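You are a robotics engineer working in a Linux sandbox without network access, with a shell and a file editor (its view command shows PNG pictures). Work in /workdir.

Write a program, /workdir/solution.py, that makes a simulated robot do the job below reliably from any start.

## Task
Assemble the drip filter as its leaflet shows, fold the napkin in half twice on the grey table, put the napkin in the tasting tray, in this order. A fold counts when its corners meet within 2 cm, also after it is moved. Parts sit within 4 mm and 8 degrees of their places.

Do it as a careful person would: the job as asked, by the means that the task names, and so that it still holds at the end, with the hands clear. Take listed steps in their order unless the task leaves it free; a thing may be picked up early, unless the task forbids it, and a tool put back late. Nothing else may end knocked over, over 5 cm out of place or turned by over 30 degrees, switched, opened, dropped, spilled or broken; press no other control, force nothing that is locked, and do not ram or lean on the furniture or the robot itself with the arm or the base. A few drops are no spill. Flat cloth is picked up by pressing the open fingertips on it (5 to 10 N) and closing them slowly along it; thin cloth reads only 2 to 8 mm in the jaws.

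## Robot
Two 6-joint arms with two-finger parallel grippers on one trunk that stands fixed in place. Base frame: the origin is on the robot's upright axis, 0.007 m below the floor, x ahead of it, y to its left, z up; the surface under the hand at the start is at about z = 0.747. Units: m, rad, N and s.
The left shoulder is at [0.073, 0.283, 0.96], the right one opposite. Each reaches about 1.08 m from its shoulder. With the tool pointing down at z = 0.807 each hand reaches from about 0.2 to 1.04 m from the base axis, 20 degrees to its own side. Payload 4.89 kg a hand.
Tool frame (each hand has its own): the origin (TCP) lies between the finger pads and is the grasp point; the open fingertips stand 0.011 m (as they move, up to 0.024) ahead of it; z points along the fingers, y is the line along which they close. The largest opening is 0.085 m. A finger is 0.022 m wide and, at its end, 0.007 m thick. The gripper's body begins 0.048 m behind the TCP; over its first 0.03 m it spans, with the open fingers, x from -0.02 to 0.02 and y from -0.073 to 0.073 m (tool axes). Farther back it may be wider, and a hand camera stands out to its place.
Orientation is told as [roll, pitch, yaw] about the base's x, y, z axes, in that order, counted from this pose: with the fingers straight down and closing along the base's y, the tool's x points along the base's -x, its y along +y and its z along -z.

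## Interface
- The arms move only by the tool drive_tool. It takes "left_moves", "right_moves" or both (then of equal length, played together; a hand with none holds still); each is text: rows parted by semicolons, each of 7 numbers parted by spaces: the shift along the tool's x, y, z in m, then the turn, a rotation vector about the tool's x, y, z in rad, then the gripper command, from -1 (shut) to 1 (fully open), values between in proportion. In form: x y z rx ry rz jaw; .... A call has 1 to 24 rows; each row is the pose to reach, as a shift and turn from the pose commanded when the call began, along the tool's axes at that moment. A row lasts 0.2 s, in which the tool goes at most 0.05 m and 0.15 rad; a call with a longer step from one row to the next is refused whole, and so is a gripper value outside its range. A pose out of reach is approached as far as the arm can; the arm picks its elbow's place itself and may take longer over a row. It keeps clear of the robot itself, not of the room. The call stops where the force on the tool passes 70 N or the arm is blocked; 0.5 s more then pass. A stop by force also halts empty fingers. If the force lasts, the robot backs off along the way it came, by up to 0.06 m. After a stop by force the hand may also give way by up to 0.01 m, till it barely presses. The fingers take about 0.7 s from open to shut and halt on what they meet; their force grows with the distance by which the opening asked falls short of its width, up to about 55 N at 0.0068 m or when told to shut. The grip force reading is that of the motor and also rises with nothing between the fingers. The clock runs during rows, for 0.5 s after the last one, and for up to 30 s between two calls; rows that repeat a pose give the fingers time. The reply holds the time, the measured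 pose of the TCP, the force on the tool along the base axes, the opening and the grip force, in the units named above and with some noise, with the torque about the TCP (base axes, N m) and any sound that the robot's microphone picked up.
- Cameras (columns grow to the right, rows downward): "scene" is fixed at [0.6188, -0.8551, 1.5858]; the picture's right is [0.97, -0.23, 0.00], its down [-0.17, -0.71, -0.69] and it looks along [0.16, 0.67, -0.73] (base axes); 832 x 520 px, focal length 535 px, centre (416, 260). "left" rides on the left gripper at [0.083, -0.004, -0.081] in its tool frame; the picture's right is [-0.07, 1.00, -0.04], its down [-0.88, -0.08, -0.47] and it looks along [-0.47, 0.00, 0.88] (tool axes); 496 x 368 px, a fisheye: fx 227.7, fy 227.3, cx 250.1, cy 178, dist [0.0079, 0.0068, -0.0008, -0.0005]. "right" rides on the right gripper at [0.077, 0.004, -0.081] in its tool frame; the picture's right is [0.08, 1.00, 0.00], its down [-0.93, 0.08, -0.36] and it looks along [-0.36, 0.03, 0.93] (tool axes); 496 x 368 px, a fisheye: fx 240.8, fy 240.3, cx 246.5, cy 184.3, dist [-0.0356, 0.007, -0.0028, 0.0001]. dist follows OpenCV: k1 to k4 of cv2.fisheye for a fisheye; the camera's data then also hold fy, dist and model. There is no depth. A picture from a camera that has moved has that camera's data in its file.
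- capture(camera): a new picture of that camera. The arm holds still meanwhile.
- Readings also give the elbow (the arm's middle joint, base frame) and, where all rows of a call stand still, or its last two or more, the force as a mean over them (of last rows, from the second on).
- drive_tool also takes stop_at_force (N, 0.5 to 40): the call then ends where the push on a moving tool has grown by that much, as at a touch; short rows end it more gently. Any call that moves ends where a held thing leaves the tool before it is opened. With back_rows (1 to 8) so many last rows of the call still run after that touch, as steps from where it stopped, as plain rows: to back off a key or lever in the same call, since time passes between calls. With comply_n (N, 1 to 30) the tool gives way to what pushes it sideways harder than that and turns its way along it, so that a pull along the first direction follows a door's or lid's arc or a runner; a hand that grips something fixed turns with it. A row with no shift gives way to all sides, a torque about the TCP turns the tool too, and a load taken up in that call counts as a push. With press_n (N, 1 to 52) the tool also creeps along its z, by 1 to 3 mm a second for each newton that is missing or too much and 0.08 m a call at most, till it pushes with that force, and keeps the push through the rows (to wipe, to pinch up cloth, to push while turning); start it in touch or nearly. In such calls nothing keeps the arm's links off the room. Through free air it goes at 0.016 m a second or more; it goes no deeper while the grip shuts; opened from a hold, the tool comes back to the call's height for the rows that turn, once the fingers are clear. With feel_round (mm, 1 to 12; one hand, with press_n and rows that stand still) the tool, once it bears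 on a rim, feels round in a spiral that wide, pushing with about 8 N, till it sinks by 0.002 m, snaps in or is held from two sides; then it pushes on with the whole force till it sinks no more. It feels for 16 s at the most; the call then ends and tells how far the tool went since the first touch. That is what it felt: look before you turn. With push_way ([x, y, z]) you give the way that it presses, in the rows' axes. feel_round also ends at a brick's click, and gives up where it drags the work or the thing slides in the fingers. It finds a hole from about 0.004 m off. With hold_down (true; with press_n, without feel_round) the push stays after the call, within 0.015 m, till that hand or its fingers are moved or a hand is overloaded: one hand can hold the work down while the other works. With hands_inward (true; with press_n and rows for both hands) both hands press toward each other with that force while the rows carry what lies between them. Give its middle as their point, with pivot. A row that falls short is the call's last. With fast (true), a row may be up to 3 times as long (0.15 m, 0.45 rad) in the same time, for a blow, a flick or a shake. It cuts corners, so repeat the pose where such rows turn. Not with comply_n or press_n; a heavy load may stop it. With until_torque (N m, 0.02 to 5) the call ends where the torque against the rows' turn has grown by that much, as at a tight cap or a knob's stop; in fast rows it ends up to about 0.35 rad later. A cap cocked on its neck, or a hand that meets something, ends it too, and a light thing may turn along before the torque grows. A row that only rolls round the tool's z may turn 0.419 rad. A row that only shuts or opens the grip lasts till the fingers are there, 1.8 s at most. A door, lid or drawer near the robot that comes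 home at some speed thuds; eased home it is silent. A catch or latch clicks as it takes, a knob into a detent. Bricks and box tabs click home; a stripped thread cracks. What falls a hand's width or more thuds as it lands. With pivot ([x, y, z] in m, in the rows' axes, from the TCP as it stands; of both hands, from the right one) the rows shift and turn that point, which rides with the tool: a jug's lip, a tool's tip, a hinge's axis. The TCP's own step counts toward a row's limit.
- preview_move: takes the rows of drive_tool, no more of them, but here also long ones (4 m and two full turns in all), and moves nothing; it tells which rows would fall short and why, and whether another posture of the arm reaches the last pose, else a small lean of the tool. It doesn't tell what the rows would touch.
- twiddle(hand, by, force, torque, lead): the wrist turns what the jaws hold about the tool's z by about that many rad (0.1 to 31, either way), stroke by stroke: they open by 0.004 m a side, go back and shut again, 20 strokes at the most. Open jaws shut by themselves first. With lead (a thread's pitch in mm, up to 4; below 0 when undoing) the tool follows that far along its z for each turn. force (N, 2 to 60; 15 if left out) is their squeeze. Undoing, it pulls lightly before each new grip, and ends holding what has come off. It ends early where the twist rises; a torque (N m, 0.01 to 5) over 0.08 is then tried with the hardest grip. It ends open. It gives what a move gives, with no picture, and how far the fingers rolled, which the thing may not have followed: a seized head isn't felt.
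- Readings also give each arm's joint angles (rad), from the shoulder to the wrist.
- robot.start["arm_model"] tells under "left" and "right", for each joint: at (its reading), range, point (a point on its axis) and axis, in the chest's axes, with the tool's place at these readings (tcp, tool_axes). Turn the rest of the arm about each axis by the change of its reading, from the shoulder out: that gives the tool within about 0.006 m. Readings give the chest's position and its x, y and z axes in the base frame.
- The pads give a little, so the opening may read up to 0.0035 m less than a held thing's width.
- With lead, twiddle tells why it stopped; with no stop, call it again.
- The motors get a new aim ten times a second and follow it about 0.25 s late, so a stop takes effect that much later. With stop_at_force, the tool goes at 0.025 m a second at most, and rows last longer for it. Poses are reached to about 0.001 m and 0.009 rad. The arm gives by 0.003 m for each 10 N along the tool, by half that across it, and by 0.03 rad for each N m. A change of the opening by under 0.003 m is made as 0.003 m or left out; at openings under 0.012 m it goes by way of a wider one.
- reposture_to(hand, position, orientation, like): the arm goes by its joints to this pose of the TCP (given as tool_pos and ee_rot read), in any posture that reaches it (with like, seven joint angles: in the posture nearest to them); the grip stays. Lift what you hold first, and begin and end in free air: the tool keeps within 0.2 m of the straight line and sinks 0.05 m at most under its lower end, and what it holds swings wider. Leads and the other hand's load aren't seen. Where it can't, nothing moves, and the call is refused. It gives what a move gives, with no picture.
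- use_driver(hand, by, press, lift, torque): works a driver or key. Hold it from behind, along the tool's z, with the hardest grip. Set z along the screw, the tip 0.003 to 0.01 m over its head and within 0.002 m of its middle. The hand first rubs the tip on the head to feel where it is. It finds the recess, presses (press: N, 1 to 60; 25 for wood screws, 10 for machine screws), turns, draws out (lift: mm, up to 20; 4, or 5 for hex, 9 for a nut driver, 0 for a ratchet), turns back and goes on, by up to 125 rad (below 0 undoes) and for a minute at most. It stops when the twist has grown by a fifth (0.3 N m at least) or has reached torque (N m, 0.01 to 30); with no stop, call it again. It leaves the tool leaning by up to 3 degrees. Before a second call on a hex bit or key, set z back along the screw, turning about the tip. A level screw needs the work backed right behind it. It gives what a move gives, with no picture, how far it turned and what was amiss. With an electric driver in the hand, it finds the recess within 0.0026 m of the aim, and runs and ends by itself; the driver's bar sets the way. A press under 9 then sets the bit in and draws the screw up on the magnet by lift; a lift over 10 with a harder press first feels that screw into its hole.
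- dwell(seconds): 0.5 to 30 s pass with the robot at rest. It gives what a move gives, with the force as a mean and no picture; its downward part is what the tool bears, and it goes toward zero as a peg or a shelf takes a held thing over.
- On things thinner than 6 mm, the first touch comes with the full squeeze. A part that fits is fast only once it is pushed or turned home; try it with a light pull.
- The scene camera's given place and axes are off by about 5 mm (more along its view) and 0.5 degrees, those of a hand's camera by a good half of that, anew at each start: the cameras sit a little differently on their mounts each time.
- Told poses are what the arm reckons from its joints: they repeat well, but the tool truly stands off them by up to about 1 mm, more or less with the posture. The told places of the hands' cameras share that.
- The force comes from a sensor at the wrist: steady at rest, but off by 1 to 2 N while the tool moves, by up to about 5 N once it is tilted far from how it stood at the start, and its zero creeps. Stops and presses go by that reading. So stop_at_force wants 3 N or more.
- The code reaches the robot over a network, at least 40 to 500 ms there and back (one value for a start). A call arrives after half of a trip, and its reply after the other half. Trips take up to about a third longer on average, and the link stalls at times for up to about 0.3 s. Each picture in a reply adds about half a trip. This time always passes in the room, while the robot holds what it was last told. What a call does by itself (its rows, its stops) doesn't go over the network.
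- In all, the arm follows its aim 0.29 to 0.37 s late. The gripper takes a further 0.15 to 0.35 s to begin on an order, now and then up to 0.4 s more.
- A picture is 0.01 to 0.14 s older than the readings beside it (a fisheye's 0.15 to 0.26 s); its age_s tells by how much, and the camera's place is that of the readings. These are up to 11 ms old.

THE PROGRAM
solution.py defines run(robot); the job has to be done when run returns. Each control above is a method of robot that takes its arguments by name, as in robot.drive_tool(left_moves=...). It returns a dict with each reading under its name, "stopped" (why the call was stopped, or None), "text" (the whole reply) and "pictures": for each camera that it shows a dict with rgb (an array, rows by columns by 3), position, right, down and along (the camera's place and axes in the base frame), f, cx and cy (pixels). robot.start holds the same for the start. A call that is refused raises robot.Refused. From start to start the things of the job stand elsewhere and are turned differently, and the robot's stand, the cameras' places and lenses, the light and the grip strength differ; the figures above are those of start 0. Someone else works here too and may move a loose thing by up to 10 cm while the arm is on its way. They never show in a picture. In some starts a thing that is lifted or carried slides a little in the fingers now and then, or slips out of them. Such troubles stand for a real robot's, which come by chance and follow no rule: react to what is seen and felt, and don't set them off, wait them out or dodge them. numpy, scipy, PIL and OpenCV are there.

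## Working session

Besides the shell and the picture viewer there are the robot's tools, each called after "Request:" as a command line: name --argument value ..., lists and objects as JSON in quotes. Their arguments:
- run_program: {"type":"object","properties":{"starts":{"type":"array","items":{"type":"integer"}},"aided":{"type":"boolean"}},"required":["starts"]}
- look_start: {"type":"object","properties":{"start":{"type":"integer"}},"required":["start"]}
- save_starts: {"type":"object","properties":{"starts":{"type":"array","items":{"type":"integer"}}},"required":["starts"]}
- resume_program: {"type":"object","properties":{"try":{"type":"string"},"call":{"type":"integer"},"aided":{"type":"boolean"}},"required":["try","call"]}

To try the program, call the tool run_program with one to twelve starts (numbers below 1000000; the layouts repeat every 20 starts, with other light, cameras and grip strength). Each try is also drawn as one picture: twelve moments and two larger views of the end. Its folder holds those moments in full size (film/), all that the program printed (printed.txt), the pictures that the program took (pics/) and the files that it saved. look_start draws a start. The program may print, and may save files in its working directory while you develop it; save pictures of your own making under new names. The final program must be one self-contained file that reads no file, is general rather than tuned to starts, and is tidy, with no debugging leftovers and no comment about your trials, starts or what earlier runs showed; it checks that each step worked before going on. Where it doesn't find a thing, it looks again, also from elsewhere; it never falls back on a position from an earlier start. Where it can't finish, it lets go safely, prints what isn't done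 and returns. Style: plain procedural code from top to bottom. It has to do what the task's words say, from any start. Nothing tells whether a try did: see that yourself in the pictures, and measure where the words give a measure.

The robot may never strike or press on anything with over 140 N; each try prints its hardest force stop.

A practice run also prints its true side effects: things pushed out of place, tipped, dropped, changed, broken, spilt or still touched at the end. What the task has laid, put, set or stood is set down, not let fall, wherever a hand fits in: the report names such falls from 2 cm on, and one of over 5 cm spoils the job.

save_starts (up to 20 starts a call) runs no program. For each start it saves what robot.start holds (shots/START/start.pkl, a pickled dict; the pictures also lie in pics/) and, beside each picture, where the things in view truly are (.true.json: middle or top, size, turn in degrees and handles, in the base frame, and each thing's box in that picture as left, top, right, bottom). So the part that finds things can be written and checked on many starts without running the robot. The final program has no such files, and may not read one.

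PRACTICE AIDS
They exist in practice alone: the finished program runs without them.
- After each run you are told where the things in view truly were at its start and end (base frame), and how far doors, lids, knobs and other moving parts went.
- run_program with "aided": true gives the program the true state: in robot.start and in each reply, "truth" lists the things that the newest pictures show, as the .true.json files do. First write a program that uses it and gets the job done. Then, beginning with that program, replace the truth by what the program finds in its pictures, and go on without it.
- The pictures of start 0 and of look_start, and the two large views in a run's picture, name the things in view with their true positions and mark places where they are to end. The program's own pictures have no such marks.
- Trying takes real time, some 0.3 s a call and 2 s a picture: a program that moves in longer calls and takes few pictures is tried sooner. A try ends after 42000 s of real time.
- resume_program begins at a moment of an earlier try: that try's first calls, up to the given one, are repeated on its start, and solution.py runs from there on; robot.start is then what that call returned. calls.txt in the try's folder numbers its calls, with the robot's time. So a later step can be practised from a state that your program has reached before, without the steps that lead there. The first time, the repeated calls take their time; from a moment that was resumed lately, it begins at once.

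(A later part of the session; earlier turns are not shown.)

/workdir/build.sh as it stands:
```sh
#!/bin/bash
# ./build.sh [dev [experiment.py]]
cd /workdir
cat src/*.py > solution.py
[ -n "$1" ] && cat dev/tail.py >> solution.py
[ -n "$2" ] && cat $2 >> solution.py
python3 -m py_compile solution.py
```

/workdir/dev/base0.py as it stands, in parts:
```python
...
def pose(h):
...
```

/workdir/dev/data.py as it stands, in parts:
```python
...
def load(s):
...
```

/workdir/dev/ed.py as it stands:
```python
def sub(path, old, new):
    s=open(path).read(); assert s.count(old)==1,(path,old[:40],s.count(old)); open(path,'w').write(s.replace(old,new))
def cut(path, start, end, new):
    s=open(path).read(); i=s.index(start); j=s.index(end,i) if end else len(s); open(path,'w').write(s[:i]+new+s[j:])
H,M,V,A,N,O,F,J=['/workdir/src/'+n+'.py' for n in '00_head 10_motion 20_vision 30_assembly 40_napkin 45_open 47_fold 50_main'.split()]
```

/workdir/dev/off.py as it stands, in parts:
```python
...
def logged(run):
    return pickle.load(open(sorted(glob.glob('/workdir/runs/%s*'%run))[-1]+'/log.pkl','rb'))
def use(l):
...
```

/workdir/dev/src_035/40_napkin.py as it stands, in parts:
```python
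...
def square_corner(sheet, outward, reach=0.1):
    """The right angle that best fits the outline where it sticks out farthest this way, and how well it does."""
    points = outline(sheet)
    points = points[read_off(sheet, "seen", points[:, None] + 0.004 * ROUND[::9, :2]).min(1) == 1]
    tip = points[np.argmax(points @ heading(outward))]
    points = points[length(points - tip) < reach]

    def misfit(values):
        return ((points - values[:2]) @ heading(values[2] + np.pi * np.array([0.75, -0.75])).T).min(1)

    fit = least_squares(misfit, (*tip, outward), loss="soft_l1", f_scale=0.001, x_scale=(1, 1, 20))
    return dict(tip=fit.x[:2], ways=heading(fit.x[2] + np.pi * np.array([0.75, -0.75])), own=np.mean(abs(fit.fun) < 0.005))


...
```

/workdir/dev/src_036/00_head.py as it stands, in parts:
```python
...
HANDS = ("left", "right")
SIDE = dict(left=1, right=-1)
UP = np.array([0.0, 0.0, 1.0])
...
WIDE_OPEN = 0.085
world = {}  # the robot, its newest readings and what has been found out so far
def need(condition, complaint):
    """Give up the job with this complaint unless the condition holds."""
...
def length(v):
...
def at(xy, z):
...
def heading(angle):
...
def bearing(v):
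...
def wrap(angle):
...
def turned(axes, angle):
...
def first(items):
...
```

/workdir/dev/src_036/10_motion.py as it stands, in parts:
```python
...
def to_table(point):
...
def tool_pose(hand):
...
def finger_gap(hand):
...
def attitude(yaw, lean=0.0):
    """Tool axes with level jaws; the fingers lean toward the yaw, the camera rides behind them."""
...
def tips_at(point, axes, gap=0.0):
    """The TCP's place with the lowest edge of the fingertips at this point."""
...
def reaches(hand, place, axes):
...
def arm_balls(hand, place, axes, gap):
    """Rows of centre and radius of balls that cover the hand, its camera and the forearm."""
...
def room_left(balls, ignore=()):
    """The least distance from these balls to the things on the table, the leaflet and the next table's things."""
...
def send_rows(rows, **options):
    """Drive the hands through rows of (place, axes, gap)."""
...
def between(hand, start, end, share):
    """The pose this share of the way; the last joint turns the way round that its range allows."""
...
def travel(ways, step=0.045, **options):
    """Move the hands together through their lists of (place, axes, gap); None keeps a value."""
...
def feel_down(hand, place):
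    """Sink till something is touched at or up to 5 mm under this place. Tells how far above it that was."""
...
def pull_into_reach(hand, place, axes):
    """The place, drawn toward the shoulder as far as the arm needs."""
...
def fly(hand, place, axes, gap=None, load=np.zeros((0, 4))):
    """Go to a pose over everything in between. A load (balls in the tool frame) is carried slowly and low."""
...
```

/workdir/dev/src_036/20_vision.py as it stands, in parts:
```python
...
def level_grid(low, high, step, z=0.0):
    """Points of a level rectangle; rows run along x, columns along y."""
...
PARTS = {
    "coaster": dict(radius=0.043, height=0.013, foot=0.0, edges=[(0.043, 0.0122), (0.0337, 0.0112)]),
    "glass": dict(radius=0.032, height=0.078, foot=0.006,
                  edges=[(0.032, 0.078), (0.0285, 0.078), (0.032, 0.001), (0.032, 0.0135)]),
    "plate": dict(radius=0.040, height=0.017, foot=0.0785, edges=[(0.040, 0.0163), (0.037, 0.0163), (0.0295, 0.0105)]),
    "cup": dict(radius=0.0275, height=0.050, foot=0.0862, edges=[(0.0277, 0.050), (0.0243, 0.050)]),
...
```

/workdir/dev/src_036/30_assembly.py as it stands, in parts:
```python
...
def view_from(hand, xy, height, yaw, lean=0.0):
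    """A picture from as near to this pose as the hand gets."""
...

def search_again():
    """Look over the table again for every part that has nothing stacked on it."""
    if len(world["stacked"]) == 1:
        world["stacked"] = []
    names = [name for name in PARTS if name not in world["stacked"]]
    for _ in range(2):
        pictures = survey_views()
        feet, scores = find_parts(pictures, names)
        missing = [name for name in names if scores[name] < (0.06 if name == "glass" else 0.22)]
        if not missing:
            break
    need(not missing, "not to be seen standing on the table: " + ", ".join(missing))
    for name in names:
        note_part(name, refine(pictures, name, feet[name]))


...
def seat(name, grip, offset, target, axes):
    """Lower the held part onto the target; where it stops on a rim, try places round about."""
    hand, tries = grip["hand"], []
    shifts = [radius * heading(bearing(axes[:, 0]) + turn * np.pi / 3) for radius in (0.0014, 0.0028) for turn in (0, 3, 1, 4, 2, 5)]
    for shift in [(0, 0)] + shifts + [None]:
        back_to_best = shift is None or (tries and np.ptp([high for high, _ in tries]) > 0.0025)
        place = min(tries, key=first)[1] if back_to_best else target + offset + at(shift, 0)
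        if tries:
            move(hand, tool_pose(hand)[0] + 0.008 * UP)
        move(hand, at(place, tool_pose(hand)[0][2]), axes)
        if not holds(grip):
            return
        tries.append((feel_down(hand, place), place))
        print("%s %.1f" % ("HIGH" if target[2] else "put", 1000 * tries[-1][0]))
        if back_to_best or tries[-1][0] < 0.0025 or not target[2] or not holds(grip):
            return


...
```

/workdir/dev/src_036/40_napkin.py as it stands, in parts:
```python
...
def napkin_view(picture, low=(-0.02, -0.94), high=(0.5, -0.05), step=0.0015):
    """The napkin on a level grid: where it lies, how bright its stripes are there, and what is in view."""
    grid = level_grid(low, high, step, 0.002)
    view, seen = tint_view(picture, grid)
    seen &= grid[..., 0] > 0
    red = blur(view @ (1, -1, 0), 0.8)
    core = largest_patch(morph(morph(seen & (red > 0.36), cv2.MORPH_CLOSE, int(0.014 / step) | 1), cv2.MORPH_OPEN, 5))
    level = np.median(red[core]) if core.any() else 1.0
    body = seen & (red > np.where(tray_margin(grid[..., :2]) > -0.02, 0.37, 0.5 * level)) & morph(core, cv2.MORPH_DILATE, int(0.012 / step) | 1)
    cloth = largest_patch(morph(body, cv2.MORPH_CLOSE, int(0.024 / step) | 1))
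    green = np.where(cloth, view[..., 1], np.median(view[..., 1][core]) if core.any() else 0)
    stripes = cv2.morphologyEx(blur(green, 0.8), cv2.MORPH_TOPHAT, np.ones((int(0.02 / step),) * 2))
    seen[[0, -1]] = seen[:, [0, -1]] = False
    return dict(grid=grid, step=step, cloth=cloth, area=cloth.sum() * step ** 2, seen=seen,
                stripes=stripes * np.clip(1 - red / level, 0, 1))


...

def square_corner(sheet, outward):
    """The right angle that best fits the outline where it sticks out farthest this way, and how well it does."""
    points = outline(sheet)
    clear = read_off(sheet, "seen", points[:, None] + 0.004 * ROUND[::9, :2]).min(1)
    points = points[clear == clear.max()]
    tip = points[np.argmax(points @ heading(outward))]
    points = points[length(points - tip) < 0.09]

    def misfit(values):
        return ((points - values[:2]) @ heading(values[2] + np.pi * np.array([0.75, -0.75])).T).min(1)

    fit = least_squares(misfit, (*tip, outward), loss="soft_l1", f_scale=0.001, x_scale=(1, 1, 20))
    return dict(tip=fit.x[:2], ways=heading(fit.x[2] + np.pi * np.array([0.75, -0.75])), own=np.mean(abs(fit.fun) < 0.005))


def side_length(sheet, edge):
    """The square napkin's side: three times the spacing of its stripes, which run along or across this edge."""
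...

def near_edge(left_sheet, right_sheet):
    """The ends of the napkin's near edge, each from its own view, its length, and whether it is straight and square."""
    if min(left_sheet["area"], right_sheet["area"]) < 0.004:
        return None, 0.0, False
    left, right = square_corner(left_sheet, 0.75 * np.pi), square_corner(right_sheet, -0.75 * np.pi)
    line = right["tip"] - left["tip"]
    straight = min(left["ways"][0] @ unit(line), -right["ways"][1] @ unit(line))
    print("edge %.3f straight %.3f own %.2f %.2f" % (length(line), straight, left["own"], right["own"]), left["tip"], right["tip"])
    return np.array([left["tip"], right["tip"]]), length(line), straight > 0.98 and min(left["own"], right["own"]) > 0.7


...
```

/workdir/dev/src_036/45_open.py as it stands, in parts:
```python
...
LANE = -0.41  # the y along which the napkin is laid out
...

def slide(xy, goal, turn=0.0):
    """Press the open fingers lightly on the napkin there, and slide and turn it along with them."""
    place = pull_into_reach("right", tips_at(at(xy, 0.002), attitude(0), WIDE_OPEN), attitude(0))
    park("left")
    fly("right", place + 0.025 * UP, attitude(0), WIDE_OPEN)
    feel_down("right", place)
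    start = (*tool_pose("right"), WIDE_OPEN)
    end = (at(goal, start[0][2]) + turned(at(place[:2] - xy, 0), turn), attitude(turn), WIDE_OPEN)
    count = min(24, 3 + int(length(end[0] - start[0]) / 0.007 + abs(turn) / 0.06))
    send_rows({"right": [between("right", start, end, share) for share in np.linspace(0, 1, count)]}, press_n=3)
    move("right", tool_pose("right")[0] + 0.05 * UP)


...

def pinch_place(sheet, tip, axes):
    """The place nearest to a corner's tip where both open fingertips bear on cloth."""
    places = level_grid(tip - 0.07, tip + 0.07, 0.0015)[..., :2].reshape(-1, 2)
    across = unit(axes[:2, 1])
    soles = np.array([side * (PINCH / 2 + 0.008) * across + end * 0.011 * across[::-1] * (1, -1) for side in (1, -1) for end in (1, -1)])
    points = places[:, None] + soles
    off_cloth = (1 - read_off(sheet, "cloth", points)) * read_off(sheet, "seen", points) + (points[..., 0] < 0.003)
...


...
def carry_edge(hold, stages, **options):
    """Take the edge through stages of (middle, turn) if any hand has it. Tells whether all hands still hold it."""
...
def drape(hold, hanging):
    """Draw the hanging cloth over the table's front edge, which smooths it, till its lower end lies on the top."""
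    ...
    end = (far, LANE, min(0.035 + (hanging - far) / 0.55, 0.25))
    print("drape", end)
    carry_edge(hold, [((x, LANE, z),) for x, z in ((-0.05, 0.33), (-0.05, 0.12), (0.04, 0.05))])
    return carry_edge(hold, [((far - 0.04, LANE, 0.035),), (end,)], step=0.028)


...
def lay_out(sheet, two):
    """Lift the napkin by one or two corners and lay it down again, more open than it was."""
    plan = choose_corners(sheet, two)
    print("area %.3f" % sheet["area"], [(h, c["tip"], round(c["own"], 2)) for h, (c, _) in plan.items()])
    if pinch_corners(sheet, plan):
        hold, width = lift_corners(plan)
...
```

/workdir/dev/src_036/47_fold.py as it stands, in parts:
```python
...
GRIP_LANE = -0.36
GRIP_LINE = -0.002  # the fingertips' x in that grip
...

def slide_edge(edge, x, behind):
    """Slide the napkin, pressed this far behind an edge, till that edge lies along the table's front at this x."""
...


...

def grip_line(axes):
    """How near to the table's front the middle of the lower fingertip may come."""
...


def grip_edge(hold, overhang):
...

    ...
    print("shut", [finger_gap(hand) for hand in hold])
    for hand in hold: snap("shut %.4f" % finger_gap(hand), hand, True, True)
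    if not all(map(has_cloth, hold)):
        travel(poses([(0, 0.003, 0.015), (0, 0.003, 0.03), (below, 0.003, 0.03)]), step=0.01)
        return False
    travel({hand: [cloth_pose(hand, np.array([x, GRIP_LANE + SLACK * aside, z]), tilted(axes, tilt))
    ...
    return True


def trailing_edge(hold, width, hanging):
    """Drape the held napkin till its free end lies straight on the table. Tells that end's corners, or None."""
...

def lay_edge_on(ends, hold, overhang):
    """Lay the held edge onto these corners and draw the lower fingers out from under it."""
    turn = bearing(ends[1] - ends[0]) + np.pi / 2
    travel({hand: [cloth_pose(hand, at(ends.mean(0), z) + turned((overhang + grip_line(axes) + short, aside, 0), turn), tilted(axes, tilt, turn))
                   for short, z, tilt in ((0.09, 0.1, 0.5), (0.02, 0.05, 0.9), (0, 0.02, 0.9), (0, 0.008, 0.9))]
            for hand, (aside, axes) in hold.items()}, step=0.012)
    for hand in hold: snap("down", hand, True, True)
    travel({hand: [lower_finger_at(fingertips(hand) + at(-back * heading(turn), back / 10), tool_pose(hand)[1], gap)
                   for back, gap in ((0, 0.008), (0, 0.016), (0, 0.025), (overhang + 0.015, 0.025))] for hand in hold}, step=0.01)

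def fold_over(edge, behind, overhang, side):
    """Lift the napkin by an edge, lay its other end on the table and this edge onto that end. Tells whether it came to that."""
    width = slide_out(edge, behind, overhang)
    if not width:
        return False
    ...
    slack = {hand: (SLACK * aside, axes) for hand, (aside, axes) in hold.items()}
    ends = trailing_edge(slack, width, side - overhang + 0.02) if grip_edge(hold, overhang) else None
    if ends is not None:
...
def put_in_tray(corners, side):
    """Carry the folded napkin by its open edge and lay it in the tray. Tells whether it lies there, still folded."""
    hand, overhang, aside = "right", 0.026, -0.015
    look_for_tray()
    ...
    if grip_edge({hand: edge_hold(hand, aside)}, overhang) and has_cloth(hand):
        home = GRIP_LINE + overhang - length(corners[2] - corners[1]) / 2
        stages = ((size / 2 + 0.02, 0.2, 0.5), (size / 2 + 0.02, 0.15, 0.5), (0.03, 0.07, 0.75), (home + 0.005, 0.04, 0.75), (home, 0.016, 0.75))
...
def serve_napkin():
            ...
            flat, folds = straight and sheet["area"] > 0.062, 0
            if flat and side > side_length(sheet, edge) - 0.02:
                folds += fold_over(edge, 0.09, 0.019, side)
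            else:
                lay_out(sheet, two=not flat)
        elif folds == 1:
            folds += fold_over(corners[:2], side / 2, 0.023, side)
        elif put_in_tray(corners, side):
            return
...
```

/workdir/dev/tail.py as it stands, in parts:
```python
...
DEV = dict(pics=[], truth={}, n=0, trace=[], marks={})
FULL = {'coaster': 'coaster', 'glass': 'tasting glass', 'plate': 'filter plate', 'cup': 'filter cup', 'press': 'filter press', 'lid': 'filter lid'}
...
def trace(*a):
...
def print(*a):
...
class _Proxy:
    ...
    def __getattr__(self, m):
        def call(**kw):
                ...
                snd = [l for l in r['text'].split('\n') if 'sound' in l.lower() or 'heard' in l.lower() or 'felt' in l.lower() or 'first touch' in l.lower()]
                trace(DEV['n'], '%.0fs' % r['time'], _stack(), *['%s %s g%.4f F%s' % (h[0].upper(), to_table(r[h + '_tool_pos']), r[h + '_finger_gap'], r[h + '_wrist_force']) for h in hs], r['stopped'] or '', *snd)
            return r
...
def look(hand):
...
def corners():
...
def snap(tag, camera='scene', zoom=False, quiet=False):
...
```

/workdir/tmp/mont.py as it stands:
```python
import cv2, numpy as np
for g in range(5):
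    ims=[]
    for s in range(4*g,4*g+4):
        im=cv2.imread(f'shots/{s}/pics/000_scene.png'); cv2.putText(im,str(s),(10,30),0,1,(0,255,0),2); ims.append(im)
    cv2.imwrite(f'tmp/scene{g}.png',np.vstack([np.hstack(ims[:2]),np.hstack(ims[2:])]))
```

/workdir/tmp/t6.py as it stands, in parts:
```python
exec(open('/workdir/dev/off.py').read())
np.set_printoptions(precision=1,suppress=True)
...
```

View /workdir/tmp/a.png

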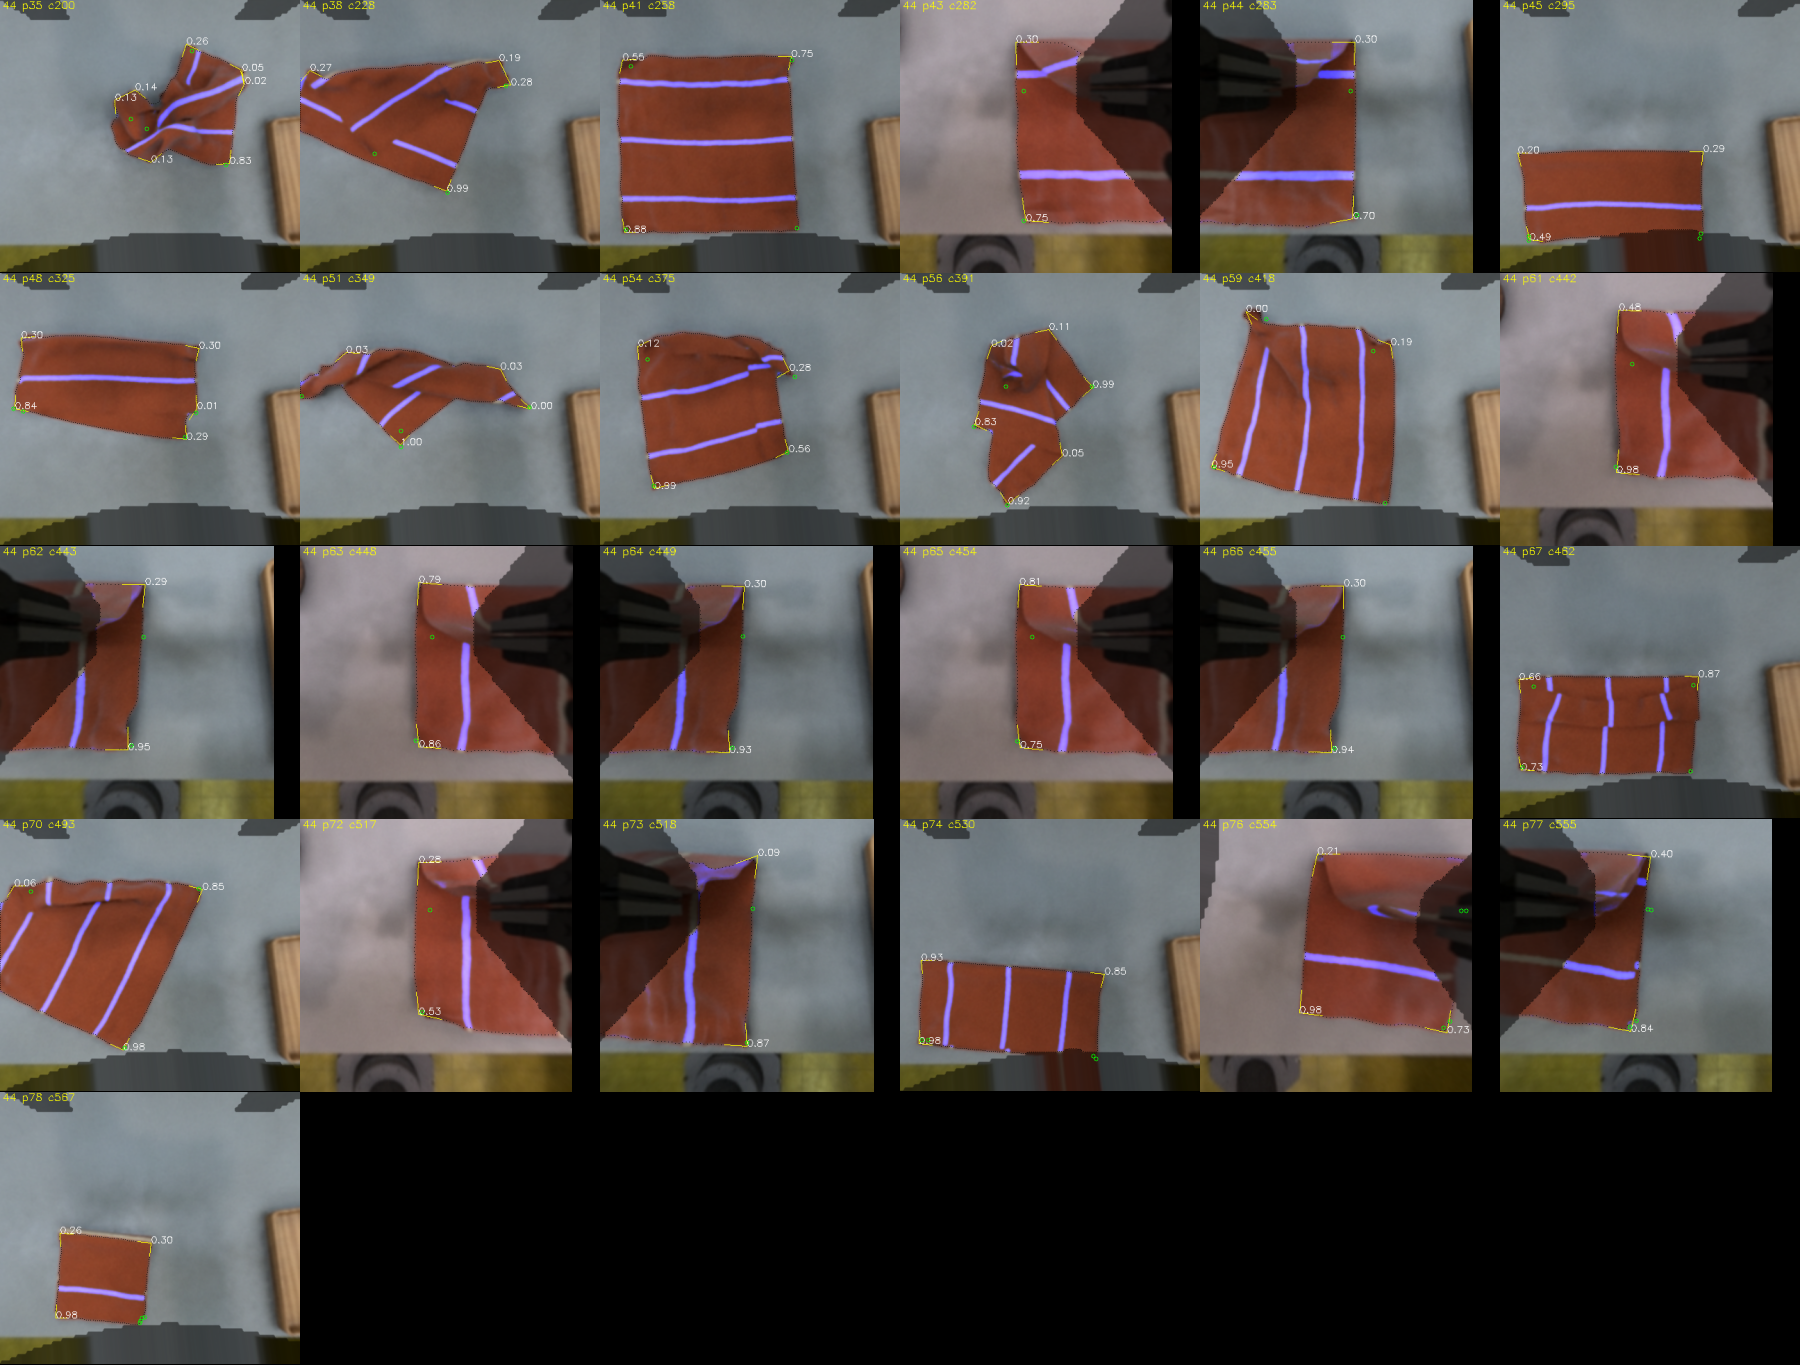

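```bash
cd /workdir && cat runs/036_start42/printed.txt | cut -c1-300; ls runs/036_start42/film runs/036_start42/pics | head -24 | tr '\n' ' '; python3 - <<'E'
import pickle,numpy as np
o=[]
for k in range(20):
    s=pickle.load(open('/workdir/shots/%d/start.pkl'%k,'rb')); p=s['pictures']['right']
    o.append(np.degrees(p['cy']/p['fy']-np.arctan2(p['along'][0],-p['along'][2])))
print(np.round(o))
m=pickle.load(open('/workdir/runs/036_start42/marks.pkl','rb')); t=m['end'][2]
print(t['filter cup']); print(t['filter press']); print(t['napkin']); print(t['tasting tray'])
E
sed -n '/MARK fold_over0/,/MARK fold_over1/p' runs/036_start42/trace.txt | cut -c1-190
```

```text
runs/036_start42/film: 00_0s.png 01_29s.png 02_81s.png 03_109s.png 04_136s.png 05_174s.png 06_252s.png 07_320s.png 08_401s.png 09_502s.png 10_697s.png 11_777s.png  runs/036_start42/pics: 000_left.json 000_left.png 000_right.json 000_right.png 000_scene.json 000_scene.png 002_left.json 002_left.png 003_right.json [23. 22. 18. 13. 19. 17. 19. 23. 15. 21. 15. 18. 20. 22. 26. 17. 15. 17.
 24. 21.]
{'name': 'filter cup', 'centre': [0.889, 0.289, 0.867], 'size': [0.057, 0.057, 0.052], 'yaw': 102.0, 'tilt': 3, 'foot_top_z': [0.839, 0.895], 'call': 380}
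{'name': 'filter press', 'centre': [0.89, 0.289, 0.864], 'size': [0.048, 0.048, 0.042], 'yaw': 62.0, 'tilt': 3, 'foot_top_z': [0.841, 0.886], 'call': 380}
{'name': 'napkin', 'centre': [0.914, -0.435, 0.759], 'corners': [[0.829, -0.359, 0.758], [0.842, -0.522, 0.759], [1.004, -0.508, 0.768], [0.989, -0.34, 0.767]], 'top_z': 0.775, 'own_corners': [[0.841, -0.51, 0.758], [0.842, -0.522, 0.759], [0.844, -0.522, 0.755], [0.85, -0.52, 0.756]], 'lies_open': 0.26, 'call': 380}
{'name': 'tasting tray', 'top': [0.925, -0.434, 0.755], 'size': [0.206, 0.206], 'yaw': -84.0, 'call': 380}
MARK fold_over0 281 [[288, -278, 5], [51, -254, 3], [43, -580, 4], [284, -572, 5]]
282 556s fly<slide<slide_edge R [ 0.1382 -0.42    0.0363] g0.0848 F[0.1, -0.1, 1.0] 
283 559s feel_down<slide<slide_edge R [ 0.1375 -0.419   0.0121] g0.0852 F[0.5, -0.4, 1.6] stopped in row 10 (right hand): the force on the tool changed by as much as was asked; the commanded
284 562s slide<slide_edge<slide_out R [ 0.1103 -0.3603  0.0121] g0.0852 F[0.7, -1.3, 2.2] 
285 563s slide<slide_edge<slide_out R [ 0.1098 -0.3602  0.0605] g0.0848 F[0.0, -0.1, -0.1] 
286 565s fly<view_from<slide_out R [ 0.0702 -0.3595  0.1398] g0.0848 F[0.3, -0.3, -0.4] 
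287 pic 50 right look<look<view_from
  # edge 0.328 straight 0.999 own 1.00 1.00 [ 0.0298 -0.1936] [ 0.0157 -0.5215]
288 567s fly<slide<slide_edge R [ 0.0822 -0.3603  0.0377] g0.0848 F[0.1, -0.1, 0.6] 
289 570s feel_down<slide<slide_edge R [ 0.0828 -0.3594  0.0122] g0.0852 F[0.0, -0.3, 1.4] stopped in row 11 (right hand): the force on the tool changed by as much as was asked; the commanded
290 572s slide<slide_edge<slide_out R [ 0.0412 -0.3595  0.012 ] g0.0852 F[1.4, 0.3, 2.5] 
291 574s slide<slide_edge<slide_out R [ 0.041  -0.3603  0.0604] g0.0848 F[0.5, -0.2, -0.7] 
292 579s fly<grip_edge<fold_over R [-0.0269 -0.5045  0.0854] g0.0616 F[-3.5, 1.9, -2.0] 
293 582s fly<grip_edge<fold_over L [-0.08    0.0269  0.1252] g0.0760 F[-0.9, 0.3, 0.6] 
294 585s fly<grip_edge<fold_over L [-0.0273 -0.2157  0.0861] g0.0620 F[-3.0, 0.3, 1.5] 
295 586s grip_edge<fold_over<wrapped L [-0.0281 -0.2157  0.0094] g0.0620 F[-3.9, -0.1, 1.5] R [-0.0279 -0.5041  0.0091] g0.0616 F[-3.7, 2.0, -1.9] 
296 589s grip_edge<fold_over<wrapped L [-0.0059 -0.2161  0.0345] g0.0500 F[-3.4, 0.3, 1.4] R [-0.0056 -0.5035  0.0346] g0.0504 F[-3.8, 2.0, -3.2] 
297 592s grip_edge<fold_over<wrapped L [-0.0227 -0.2157  0.0161] g0.0016 F[-3.0, -0.4, 2.4] R [-0.023  -0.5042  0.0181] g0.0016 F[-2.5, 2.4, 2.4] 
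  # shut [0.0016, 0.0016]
298 pic 51 right snap<grip_edge<fold_over
299 pic 51 left snap<grip_edge<fold_over
300 595s grip_edge<fold_over<wrapped L [ 0.0497 -0.2189  0.2143] g0.0016 F[-1.6, 0.3, 0.2] R [ 0.0515 -0.5006  0.2125] g0.0016 F[-1.6, 0.8, -1.6] 
301 597s carry_edge<trailing_edge<fold_over L [ 0.0404 -0.269   0.3547] g0.0016 F[-0.5, 0.5, -0.4] R [ 0.0405 -0.5518  0.3544] g0.0016 F[0.3, -0.4, -0.1] 
  # drape (np.float64(0.32567353676195315), -0.41, np.float64(0.035))
302 600s carry_edge<drape<trailing_edge L [ 0.0401 -0.2684  0.0742] g0.0016 F[-0.5, 0.1, 0.0] R [ 0.04   -0.5498  0.0733] g0.0016 F[-0.1, -0.4, 0.1] 
303 603s carry_edge<drape<trailing_edge L [ 0.3219 -0.2679  0.0608] g0.0016 F[-0.8, 0.1, 0.9] R [ 0.3205 -0.5512  0.0613] g0.0016 F[-1.2, -0.3, -0.6] 
304 606s carry_edge<trailing_edge<fold_over L [ 0.1602 -0.2685  0.1336] g0.0016 F[-0.2, -0.9, 0.0] R [ 0.1598 -0.552   0.1337] g0.0016 F[0.3, -0.2, 0.0] 
305 pic 51 left look<look<<genexpr>
306 pic 52 right look<look<<genexpr>
  # edge 0.312 straight 0.998 own 1.00 1.00 [ 0.0232 -0.2644] [ 0.0277 -0.5759]
  # true [[33, -261, 5], [160, -252, 128], [160, -570, 131], [30, -572, 0]]
307 611s lay_edge_on<fold_over<wrapped L [ 0.0205 -0.2788  0.0293] g0.0016 F[-2.9, -0.3, 1.5] R [ 0.0256 -0.5617  0.0293] g0.0016 F[-3.3, 1.6, -2.0] 
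308 pic 53 right snap<lay_edge_on<fold_over
309 pic 53 left snap<lay_edge_on<fold_over
310 613s lay_edge_on<fold_over<wrapped L [-0.005  -0.279   0.0419] g0.0256 F[-2.5, -0.2, 1.1] R [-0.0001 -0.5625  0.0417] g0.0252 F[-3.1, 1.5, -2.9] 
311 614s drop_cloth<fold_over<wrapped L [-0.0048 -0.2789  0.042 ] g0.0256 F[-2.6, -0.2, 0.7] R [ 0.     -0.5624  0.0419] g0.0252 F[-3.1, 1.4, -2.7] 
312 616s drop_cloth<fold_over<wrapped L [-0.0048 -0.2789  0.042 ] g0.0304 F[-3.0, 0.0, 0.9] R [ 0.     -0.5624  0.0418] g0.0300 F[-3.2, 1.6, -2.6] 
313 618s drop_cloth<fold_over<wrapped L [-0.0053 -0.2786  0.1324] g0.0304 F[-2.8, 0.5, 1.3] R [-0.0005 -0.5619  0.1319] g0.0300 F[-3.6, 1.1, -2.7] 
314 621s fly<park<view_from L [-0.072   0.005   0.1309] g0.0644 F[-1.1, 0.0, 0.1] 
315 624s fly<park<view_from L [-0.1103  0.1743  0.3108] g0.0832 F[0.1, 0.0, -0.1] 
316 627s fly<view_from<see_napkin R [ 0.1143 -0.5082  0.1316] g0.0648 F[-1.7, 0.0, -1.2] 
317 631s fly<view_from<see_napkin R [ 0.1812 -0.4763  0.3201] g0.0852 F[0.6, -0.2, -0.2] 
318 pic 53 right look<look<view_from
  # sides [0.3184 0.1575 0.3355 0.1511] of 0.162 0.325 area 0.98
  # sides [0.1511 0.3184 0.1575 0.3355] of 0.162 0.325 area 0.98
MARK fold_over1 318 [[33, -261, 2], [20, -259, 0], [23, -580, 8], [21, -572, 0]]
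```

```bash
cd /workdir && grep -n -B12 -A10 "HIGH 2.6" runs/036_start42/trace.txt | cut -c1-170; grep -B8 -A3 "put 13" runs/036_start42/trace.txt | cut -c1-170;  grep -h "HIGH" -A0 runs/016*/trace.txt runs/036*/trace.txt | tr '\n' ' ' | sed 's/ *# HIGH//g; s/--//g'
```

```text
182-  # cup seen 0.5 0.82
183-162 299s take:cup<bring:cup<stack L [ 0.1544 -0.3722  0.0981] g0.0756 F[-0.5, -0.2, 0.0] 
184-163 300s take:cup<bring:cup<stack L [ 0.1554 -0.3727  0.0784] g0.0752 F[-0.5, -0.5, 0.3] 
185-164 303s feel_down<take:cup<bring L [ 0.1558 -0.3733  0.0404] g0.0752 F[0.3, -0.3, 0.2] 
186-165 305s work_fingers<take:cup<bring L [ 0.1556 -0.3732  0.045 ] g0.0576 F[-0.8, -0.3, -0.3] 
187-166 306s take:cup<bring:cup<stack L [ 0.1556 -0.3732  0.0452] g0.0568 F[-0.5, -0.5, -0.1] 
188-167 307s bring:cup<stack:cup<assemble L [ 0.1556 -0.3733  0.0567] g0.0568 F[-0.5, -0.4, -0.9] 
189-168 311s fly<bring:cup<stack L [ 0.2894 -0.0739  0.1551] g0.0564 F[-0.9, -0.3, -0.4] 
190-169 pic 35 left look<look<bring
191-170 312s seat:cup<bring:cup<stack L [ 0.2893 -0.0742  0.1549] g0.0564 F[-0.7, 0.1, -0.3] 
192-171 315s feel_down<seat:cup<bring L [ 0.2895 -0.0739  0.1377] g0.0564 F[-0.5, -0.1, 1.1] stopped in row 9 (left hand): the force on the tool changed by as much as was
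193-172 316s feel_down<seat:cup<bring L [ 0.2892 -0.0749  0.1377] g0.0564 F[-0.5, 0.0, 1.4] stopped in row 3 (left hand): the force on the tool changed by as much as was 
194:  # HIGH 2.6
195-173 317s let_go:cup<bring:cup<stack L [ 0.289  -0.0746  0.1383] g0.0564 F[-0.2, 0.3, -0.5] 
196-174 318s work_fingers<let_go:cup<bring L [ 0.289  -0.0744  0.1333] g0.0740 F[0.0, -0.4, 0.2] 
197-175 320s let_go:cup<bring:cup<stack L [ 0.2895 -0.0747  0.1939] g0.0740 F[-0.2, -0.1, -0.5] 
198-176 321s let_go:cup<bring:cup<stack L [ 0.2895 -0.0747  0.1938] g0.0740 F[0.0, 0.0, -0.2] 
199-177 pic 36 left look<look<sight
200-  # cup seen 0.4 0.84
201-178 324s fly<bring:press<stack L [ 0.1267 -0.2167  0.093 ] g0.0600 F[-0.2, -0.3, 0.1] 
202-179 pic 37 left look<look<sight
203-  # press seen 0.0 0.76
204-180 326s take:press<bring:press<stack L [ 0.1267 -0.2165  0.093 ] g0.0268 F[-0.2, -0.4, 0.2] 
75 143s take:glass<bring:glass<stack L [ 0.2007 -0.2792  0.0707] g0.0656 F[-0.6, -0.1, 0.3] 
76 145s bring:glass<stack:glass<assemble L [ 0.2003 -0.2792  0.0835] g0.0652 F[-0.3, -0.3, 0.0] 
77 148s fly<bring:glass<stack L [ 0.2911 -0.0749  0.0948] g0.0652 F[-0.4, -0.5, -1.5] 
78 pic 16 left look<look<bring
79 152s fly<bring:glass<stack L [ 0.2015 -0.2795  0.0913] g0.0652 F[0.1, 0.2, -1.8] 
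80 153s seat:glass<bring:glass<stack L [ 0.2006 -0.2781  0.0914] g0.0652 F[-0.3, -0.1, -1.3] 
81 154s feel_down<seat:glass<bring L [ 0.2012 -0.2785  0.0838] g0.0652 F[-0.4, -0.3, -1.7] stopped in row 5 (left hand): the force on the tool changed by as much as was a
82 156s feel_down<seat:glass<bring L [ 0.2015 -0.2783  0.0837] g0.0652 F[-0.3, -0.3, 0.2] stopped in row 3 (left hand): the force on the tool changed by as much as was as
  # put 13.0
83 156s let_go:glass<bring:glass<stack L [ 0.2015 -0.2783  0.084 ] g0.0652 F[-0.5, -0.7, -1.9] 
84 158s work_fingers<let_go:glass<bring L [ 0.2015 -0.279   0.0782] g0.0836 F[-0.9, 0.0, -0.1] 
85 160s let_go:glass<bring:glass<stack L [ 0.2015 -0.2782  0.1422] g0.0836 F[-0.2, -0.3, -0.3] 
 0.2  -1.1  -0.8  -0.8  -0.6  0.2  -0.8  -0.7  -0.7  -1.0  -0.0  -1.1  -0.8  -0.6  -1.4  0.2  -0.8  2.6  2.0  2.2  0.2  -1.9  -1.9  -1.6  -2.4  -0.1  -1.0  1.9  -1.2  -1.4 
```

```bash
cd /workdir && python3 - <<'E'
exec(open('dev/ed.py').read())
sub(A,'(tries and np.ptp([high for high, _ in tries]) > 0.0025)','(len(tries) > 1 and np.ptp([high for high, _ in tries]) > 0.002)')
sub(A,'tries[-1][0] < 0.0025','tries[-1][0] < 0.0018')
for a,b in (('0.0785','0.0775'),('0.0862','0.0852'),('0.088','0.087'),('0.130','0.129')): sub(V,'foot='+a,'foot='+b)
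sub(N,'level_grid(low, high, step, 0.002)','level_grid(low, high, step, 0.007)')
cut(O,'def slide(','def pinch_place','''def pressing(xy, gap, yaw=0.0):
    """The pose in which the upright fingers bear on the napkin there."""
    return tips_at(at(xy, 0.002), attitude(yaw), gap), attitude(yaw), gap


def can_press(hand, pose):
    return reaches(hand, pose[0] + 0.03 * UP, pose[1]) and room_left(arm_balls(hand, *pose)) > 0.004


def slide(starts, ends):
    """Press the fingers lightly on the napkin, and slide it along with them from one pose of each hand to another."""
    for hand, (place, axes, gap) in starts.items():
        fly(hand, place + 0.025 * UP, axes, gap)
        feel_down(hand, place)
    rows = max(length(ends[hand][0] - starts[hand][0]) / 0.007 + length(ends[hand][1][0] - starts[hand][1][0]) / 0.06 for hand in ends)
    send_rows({hand: [between(hand, (*tool_pose(hand), gap), (at(place, tool_pose(hand)[0][2]), axes, gap), share)
                      for share in np.linspace(0, 1, min(24, 3 + int(rows)))]
               for hand, (place, axes, gap) in ends.items()}, press_n=3.5)
    travel({hand: [(tool_pose(hand)[0] + 0.05 * UP, None, None)] for hand in ends})


def see_napkin():
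    """A view of the whole napkin from above; if an edge of it hangs over the table's front, it is slid in first."""
    for view in [((0.16, -0.45), 0.36, 0.0)] * 3 + [((0.2, -0.4), 0.36, 1.5)]:
        sheet = napkin_view(view_from("right", *view))
        brink = sheet["grid"][sheet["cloth"] & (sheet["grid"][..., 0] < 0.004)]
        if len(brink) * sheet["step"] ** 2 > 0.00025:
            print("slide in")
            slide(*(dict(right=pressing((x, np.median(brink[:, 1])), WIDE_OPEN)) for x in (0.1, 0.15)))
        elif sheet["area"] > 0.009:
            break
    need(sheet["area"] > 0.004, "the napkin isn't to be seen")
    return sheet


''')
cut(F,'def slide_edge(','def grip_line','''def edge_turn(edge):
    """How far an edge, given by its left and right end, is turned from along the table's front."""
    return wrap(bearing(edge[1] - edge[0]) + np.pi / 2)


def corner_presses(edge):
    """The poses in which the hands press on the two corners at this edge."""
    turn = edge_turn(edge)
    return {hand: pressing(at(end, 0) + turned((0.04, -SIDE[hand] * 0.036, 0), turn), 0.02, turn) for hand, end in zip(HANDS, edge)}


def slide_out_by_corners(edge, overhang):
    """Slide the limp, open napkin's edge out over the table's front, a hand on each corner. Tells its length, or None."""
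    sheets = {}
    for hand, (place, axes, _) in reversed(corner_presses(edge).items()):
        fly(hand, pull_into_reach(hand, place + 0.06 * UP, axes), axes, WIDE_OPEN)
        sheets[hand] = napkin_view(look(hand), place[:2] - 0.14, place[:2] + 0.14, 0.001)
    ends, width, _ = near_edge(sheets["left"], sheets["right"], 0.06)
    if not width or length(ends - edge).max() > 0.025:
        return None
    slide(corner_presses(ends), corner_presses(np.array([(-overhang, GRIP_LANE + side * width / 2) for side in (1, -1)])))
    return width


def slide_edge(edge, x, behind):
    """Slide the folded napkin, pressed this far behind an edge, till that edge lies along the table's front at this x."""
    turn = edge_turn(edge)
    start = pressing(edge.mean(0) + behind * heading(turn), WIDE_OPEN)
    nearer = pull_into_reach("right", *start[:2]) - start[0]
    slide(dict(right=pressing(start[0] + nearer, WIDE_OPEN)),
          dict(right=pressing((x + behind, GRIP_LANE, 0) + turned(nearer, -turn), WIDE_OPEN, -1.06 * turn)))


def slide_out(edge, behind, overhang):
    """Slide the folded napkin's edge near to the table's front and, after a close look, out over it. Tells its length, or None."""
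    slide_edge(edge, 0.02, behind)
    sheet = napkin_view(view_from("right", (0.07, GRIP_LANE), 0.14, 0.0), (-0.01, -0.65), (0.2, -0.1), 0.001)
    ends, width, _ = near_edge(sheet, sheet)
    if abs(width - length(edge[1] - edge[0])) > 0.025 or length(ends.mean(0) - (0.02, GRIP_LANE)) > 0.05:
        return None
    slide_edge(ends, -overhang, 0.06)
    return width


''')
cut(F,'def trailing_edge(','def lay_edge_on','''def lay_flat(hold, hanging):
    return carry_edge(hold, [((0.04, LANE, 0.33),)]) & drape(hold, hanging)


def trailing_edge(hold, width, hanging):
    """Drape the held napkin and tell the corners of its free end; if that isn't straight, lay the napkin flat again."""
    if lay_flat(hold, hanging) and carry_edge(hold, [((0.23, LANE, 0.12),), ((0.16, LANE, 0.11),)], step=0.02):
        ends, seen_width, straight = near_edge(*(napkin_view(look(hand), (-0.02, -0.68), (0.2, -0.15), 0.001) for hand in HANDS))
        if straight and abs(seen_width - width) < 0.022:
            return ends
        lay_flat(hold, hanging)
    return None


''')
sub(F,'''    turn = bearing(ends[1] - ends[0]) + np.pi / 2
''','''    turn = edge_turn(ends)
''')
sub(F,'((0.09, 0.1, 0.5), (0.02, 0.05, 0.9), (0, 0.02, 0.9), (0, 0.008, 0.9))','((0.095, 0.1, 0.5), (0.025, 0.05, 0.9), (0.005, 0.02, 0.9), (0.005, 0.008, 0.9))')
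sub(F,'''    for hand in hold: snap("down", hand, True, True)
''','')
sub(F,'''    for hand in hold: snap("shut %.4f" % finger_gap(hand), hand, True, True)
    if not all(map(has_cloth, hold)):
''','''    if not all(map(has_cloth, hold)):
        for hand in hold: snap("shut %.4f" % finger_gap(hand), hand, True, True)
''')
sub(F,'''def fold_over(edge, behind, overhang, side):
    """Lift the napkin by an edge, lay its other end on the table and this edge onto that end. Tells whether it came to that."""
    width = slide_out(edge, behind, overhang)
''','''def fold_over(edge, folds, side):
    """Lift the napkin by an edge, lay its other end on the table and this edge onto that end. Tells whether it came to that."""
    overhang = OVERHANGS[folds]
    width = slide_out(edge, side / 2, overhang) if folds else slide_out_by_corners(edge, overhang)
''')
sub(F,'side - overhang + 0.02)','side - overhang + 0.035)')
sub(F,'"right", 0.026, -0.015','"right", OVERHANGS[2], -0.015')
sub(F,'home = GRIP_LINE + overhang - length','home = GRIP_LINE + overhang + 0.006 - length')
sub(F,'SLACK = ','OVERHANGS = (0.019, 0.023, 0.026)  # by the number of folds; any more would hang straight down\nSLACK = ')
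sub(F,'''            if flat and side > side_length(sheet, edge) - 0.02:
                folds += fold_over(edge, 0.09, 0.019, side)
            else:
                lay_out(sheet, two=not flat)
        elif folds == 1:
            folds += fold_over(corners[:2], side / 2, 0.023, side)
''','''            tucked = flat and side < side_length(sheet, edge) - 0.02
            if flat and not tucked and all(can_press(*press) for press in corner_presses(edge).items()):
                folds += fold_over(edge, folds, side)
            else:
                lay_out(sheet, two=not tucked)
        elif folds == 1:
            folds += fold_over(corners[:2], folds, side)
''')
sub(N,'def square_corner(sheet, outward):','def square_corner(sheet, outward, reach=0.09):')
sub(N,'tip) < 0.09]','tip) < reach]')
sub(N,'def near_edge(left_sheet, right_sheet):','def near_edge(left_sheet, right_sheet, reach=0.09):')
sub(N,'square_corner(left_sheet, 0.75 * np.pi), square_corner(right_sheet, -0.75 * np.pi)','square_corner(left_sheet, 0.75 * np.pi, reach), square_corner(right_sheet, -0.75 * np.pi, reach)')
sub(O,'    print("drape", end)\n','')
sub(O,'[(h, c["tip"], round(c["own"], 2)) for h, (c, _) in plan.items()])','*["%s %s %.2f" % (h[0], c["tip"], c["own"]) for h, (c, _) in plan.items()])')
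T='dev/tail.py'
sub(T,"r['stopped'] or '', *snd)","'C%s' % np.round(corners() * 1000).astype(int).tolist() if 'serve_napkin0' in DEV['marks'] and 'napkin' in DEV['truth'] else '', r['stopped'] or '', *snd)")
E
./build.sh dev
cat > dev/res.py <<'E'
# python3 dev/res.py NNN : one line of outcome per start
exec(open('/workdir/dev/off.py').read())
import re
def spread(c): return max(length(a-b) for a in c for b in c)*1000
for d in sorted(glob.glob('/workdir/runs/%s*'%sys.argv[1])):
    try: tr=open(d+'/trace.txt').read(); m=pickle.load(open(d+'/marks.pkl','rb'))
    except Exception as e: print(d,e); continue
    world.clear(); world.update(m['end'][1]); t=m['end'][2]
    seq=''.join({'l':'L','f':'F','p':'T'}.get(k[0],'') for k in m)
    lost=[x.split('<')[1].split(':')[-1] if 'bring' in x else x.split('<')[0] for x in re.findall(r'\d+s (\S+) .*held thing',tr) if not x.startswith('pinch')]
    s='%s %ss %s lost%s search%d miss%d high[%s] %s'%(d.split('_start')[1],re.findall(r' (\d+)s ',tr)[-1],seq,lost,len(re.findall('pic .*',tr)) and sum('search_again' in l['where'] for l in logged(d.split('/')[-1]))//7,len(re.findall(r'shut .*0\.0[,\]]',tr)),' '.join(re.findall(r'HIGH (\S+)',tr)),re.findall(r'cpu \d+',tr)[0])
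    if t:
        P=[t[FULL[n]] for n in PARTS]
        s+=' | off %.0f tilt %d dz %s'%(1000*max(length(np.subtract(a['centre'],b['centre'])[:2]) for a,b in zip(P,P[1:])),max(p['tilt'] for p in P),' '.join('%.0f'%(1000*(to_table(p['centre'])[2]-p['size'][2]/2-PARTS[n]['foot']*world['scale'])) for n,p in zip(PARTS,P)))
        s+=' | spread %.0f tray %s'%(spread(np.array(t['napkin']['own_corners'])),np.round(1000*(to_table(t['napkin']['centre'])-to_table(t['tasting tray'].get('top') or t['tasting tray']['centre']))[:2]))
    print(s,*re.findall(r'Giving up.*|\w+Error.*',tr))
E
python3 dev/res.py 036
```

```text
40 903s LFFLFFT lost['lid'] search1 miss2 high[-0.0 -1.1 -0.8 -0.6 -1.4] cpu 20 | off 1 tilt 0 dz -1 -1 -0 0 -0 0 | spread 26 tray [-7. -3.]
42 777s LLFFT lost[] search1 miss0 high[0.2 -0.8 2.6 2.0 2.2] cpu 24 | off 1 tilt 3 dz 0 0 0 2 2 2 | spread 14 tray [-11.   0.]
44 1454s LLFLLLLLFLFFT lost[] search0 miss0 high[0.2 -1.9 -1.9 -1.6 -2.4] cpu 33 | off 1 tilt 0 dz -0 -0 -2 -1 -1 -2 | spread 15 tray [-4. -8.]
54 990s LLFFFT lost[] search0 miss0 high[-0.1 -1.0 1.9 -1.2 -1.4] cpu 19 | off 1 tilt 0 dz -0 -0 -1 -1 0 0 | spread 24 tray [-8. -2.]
```

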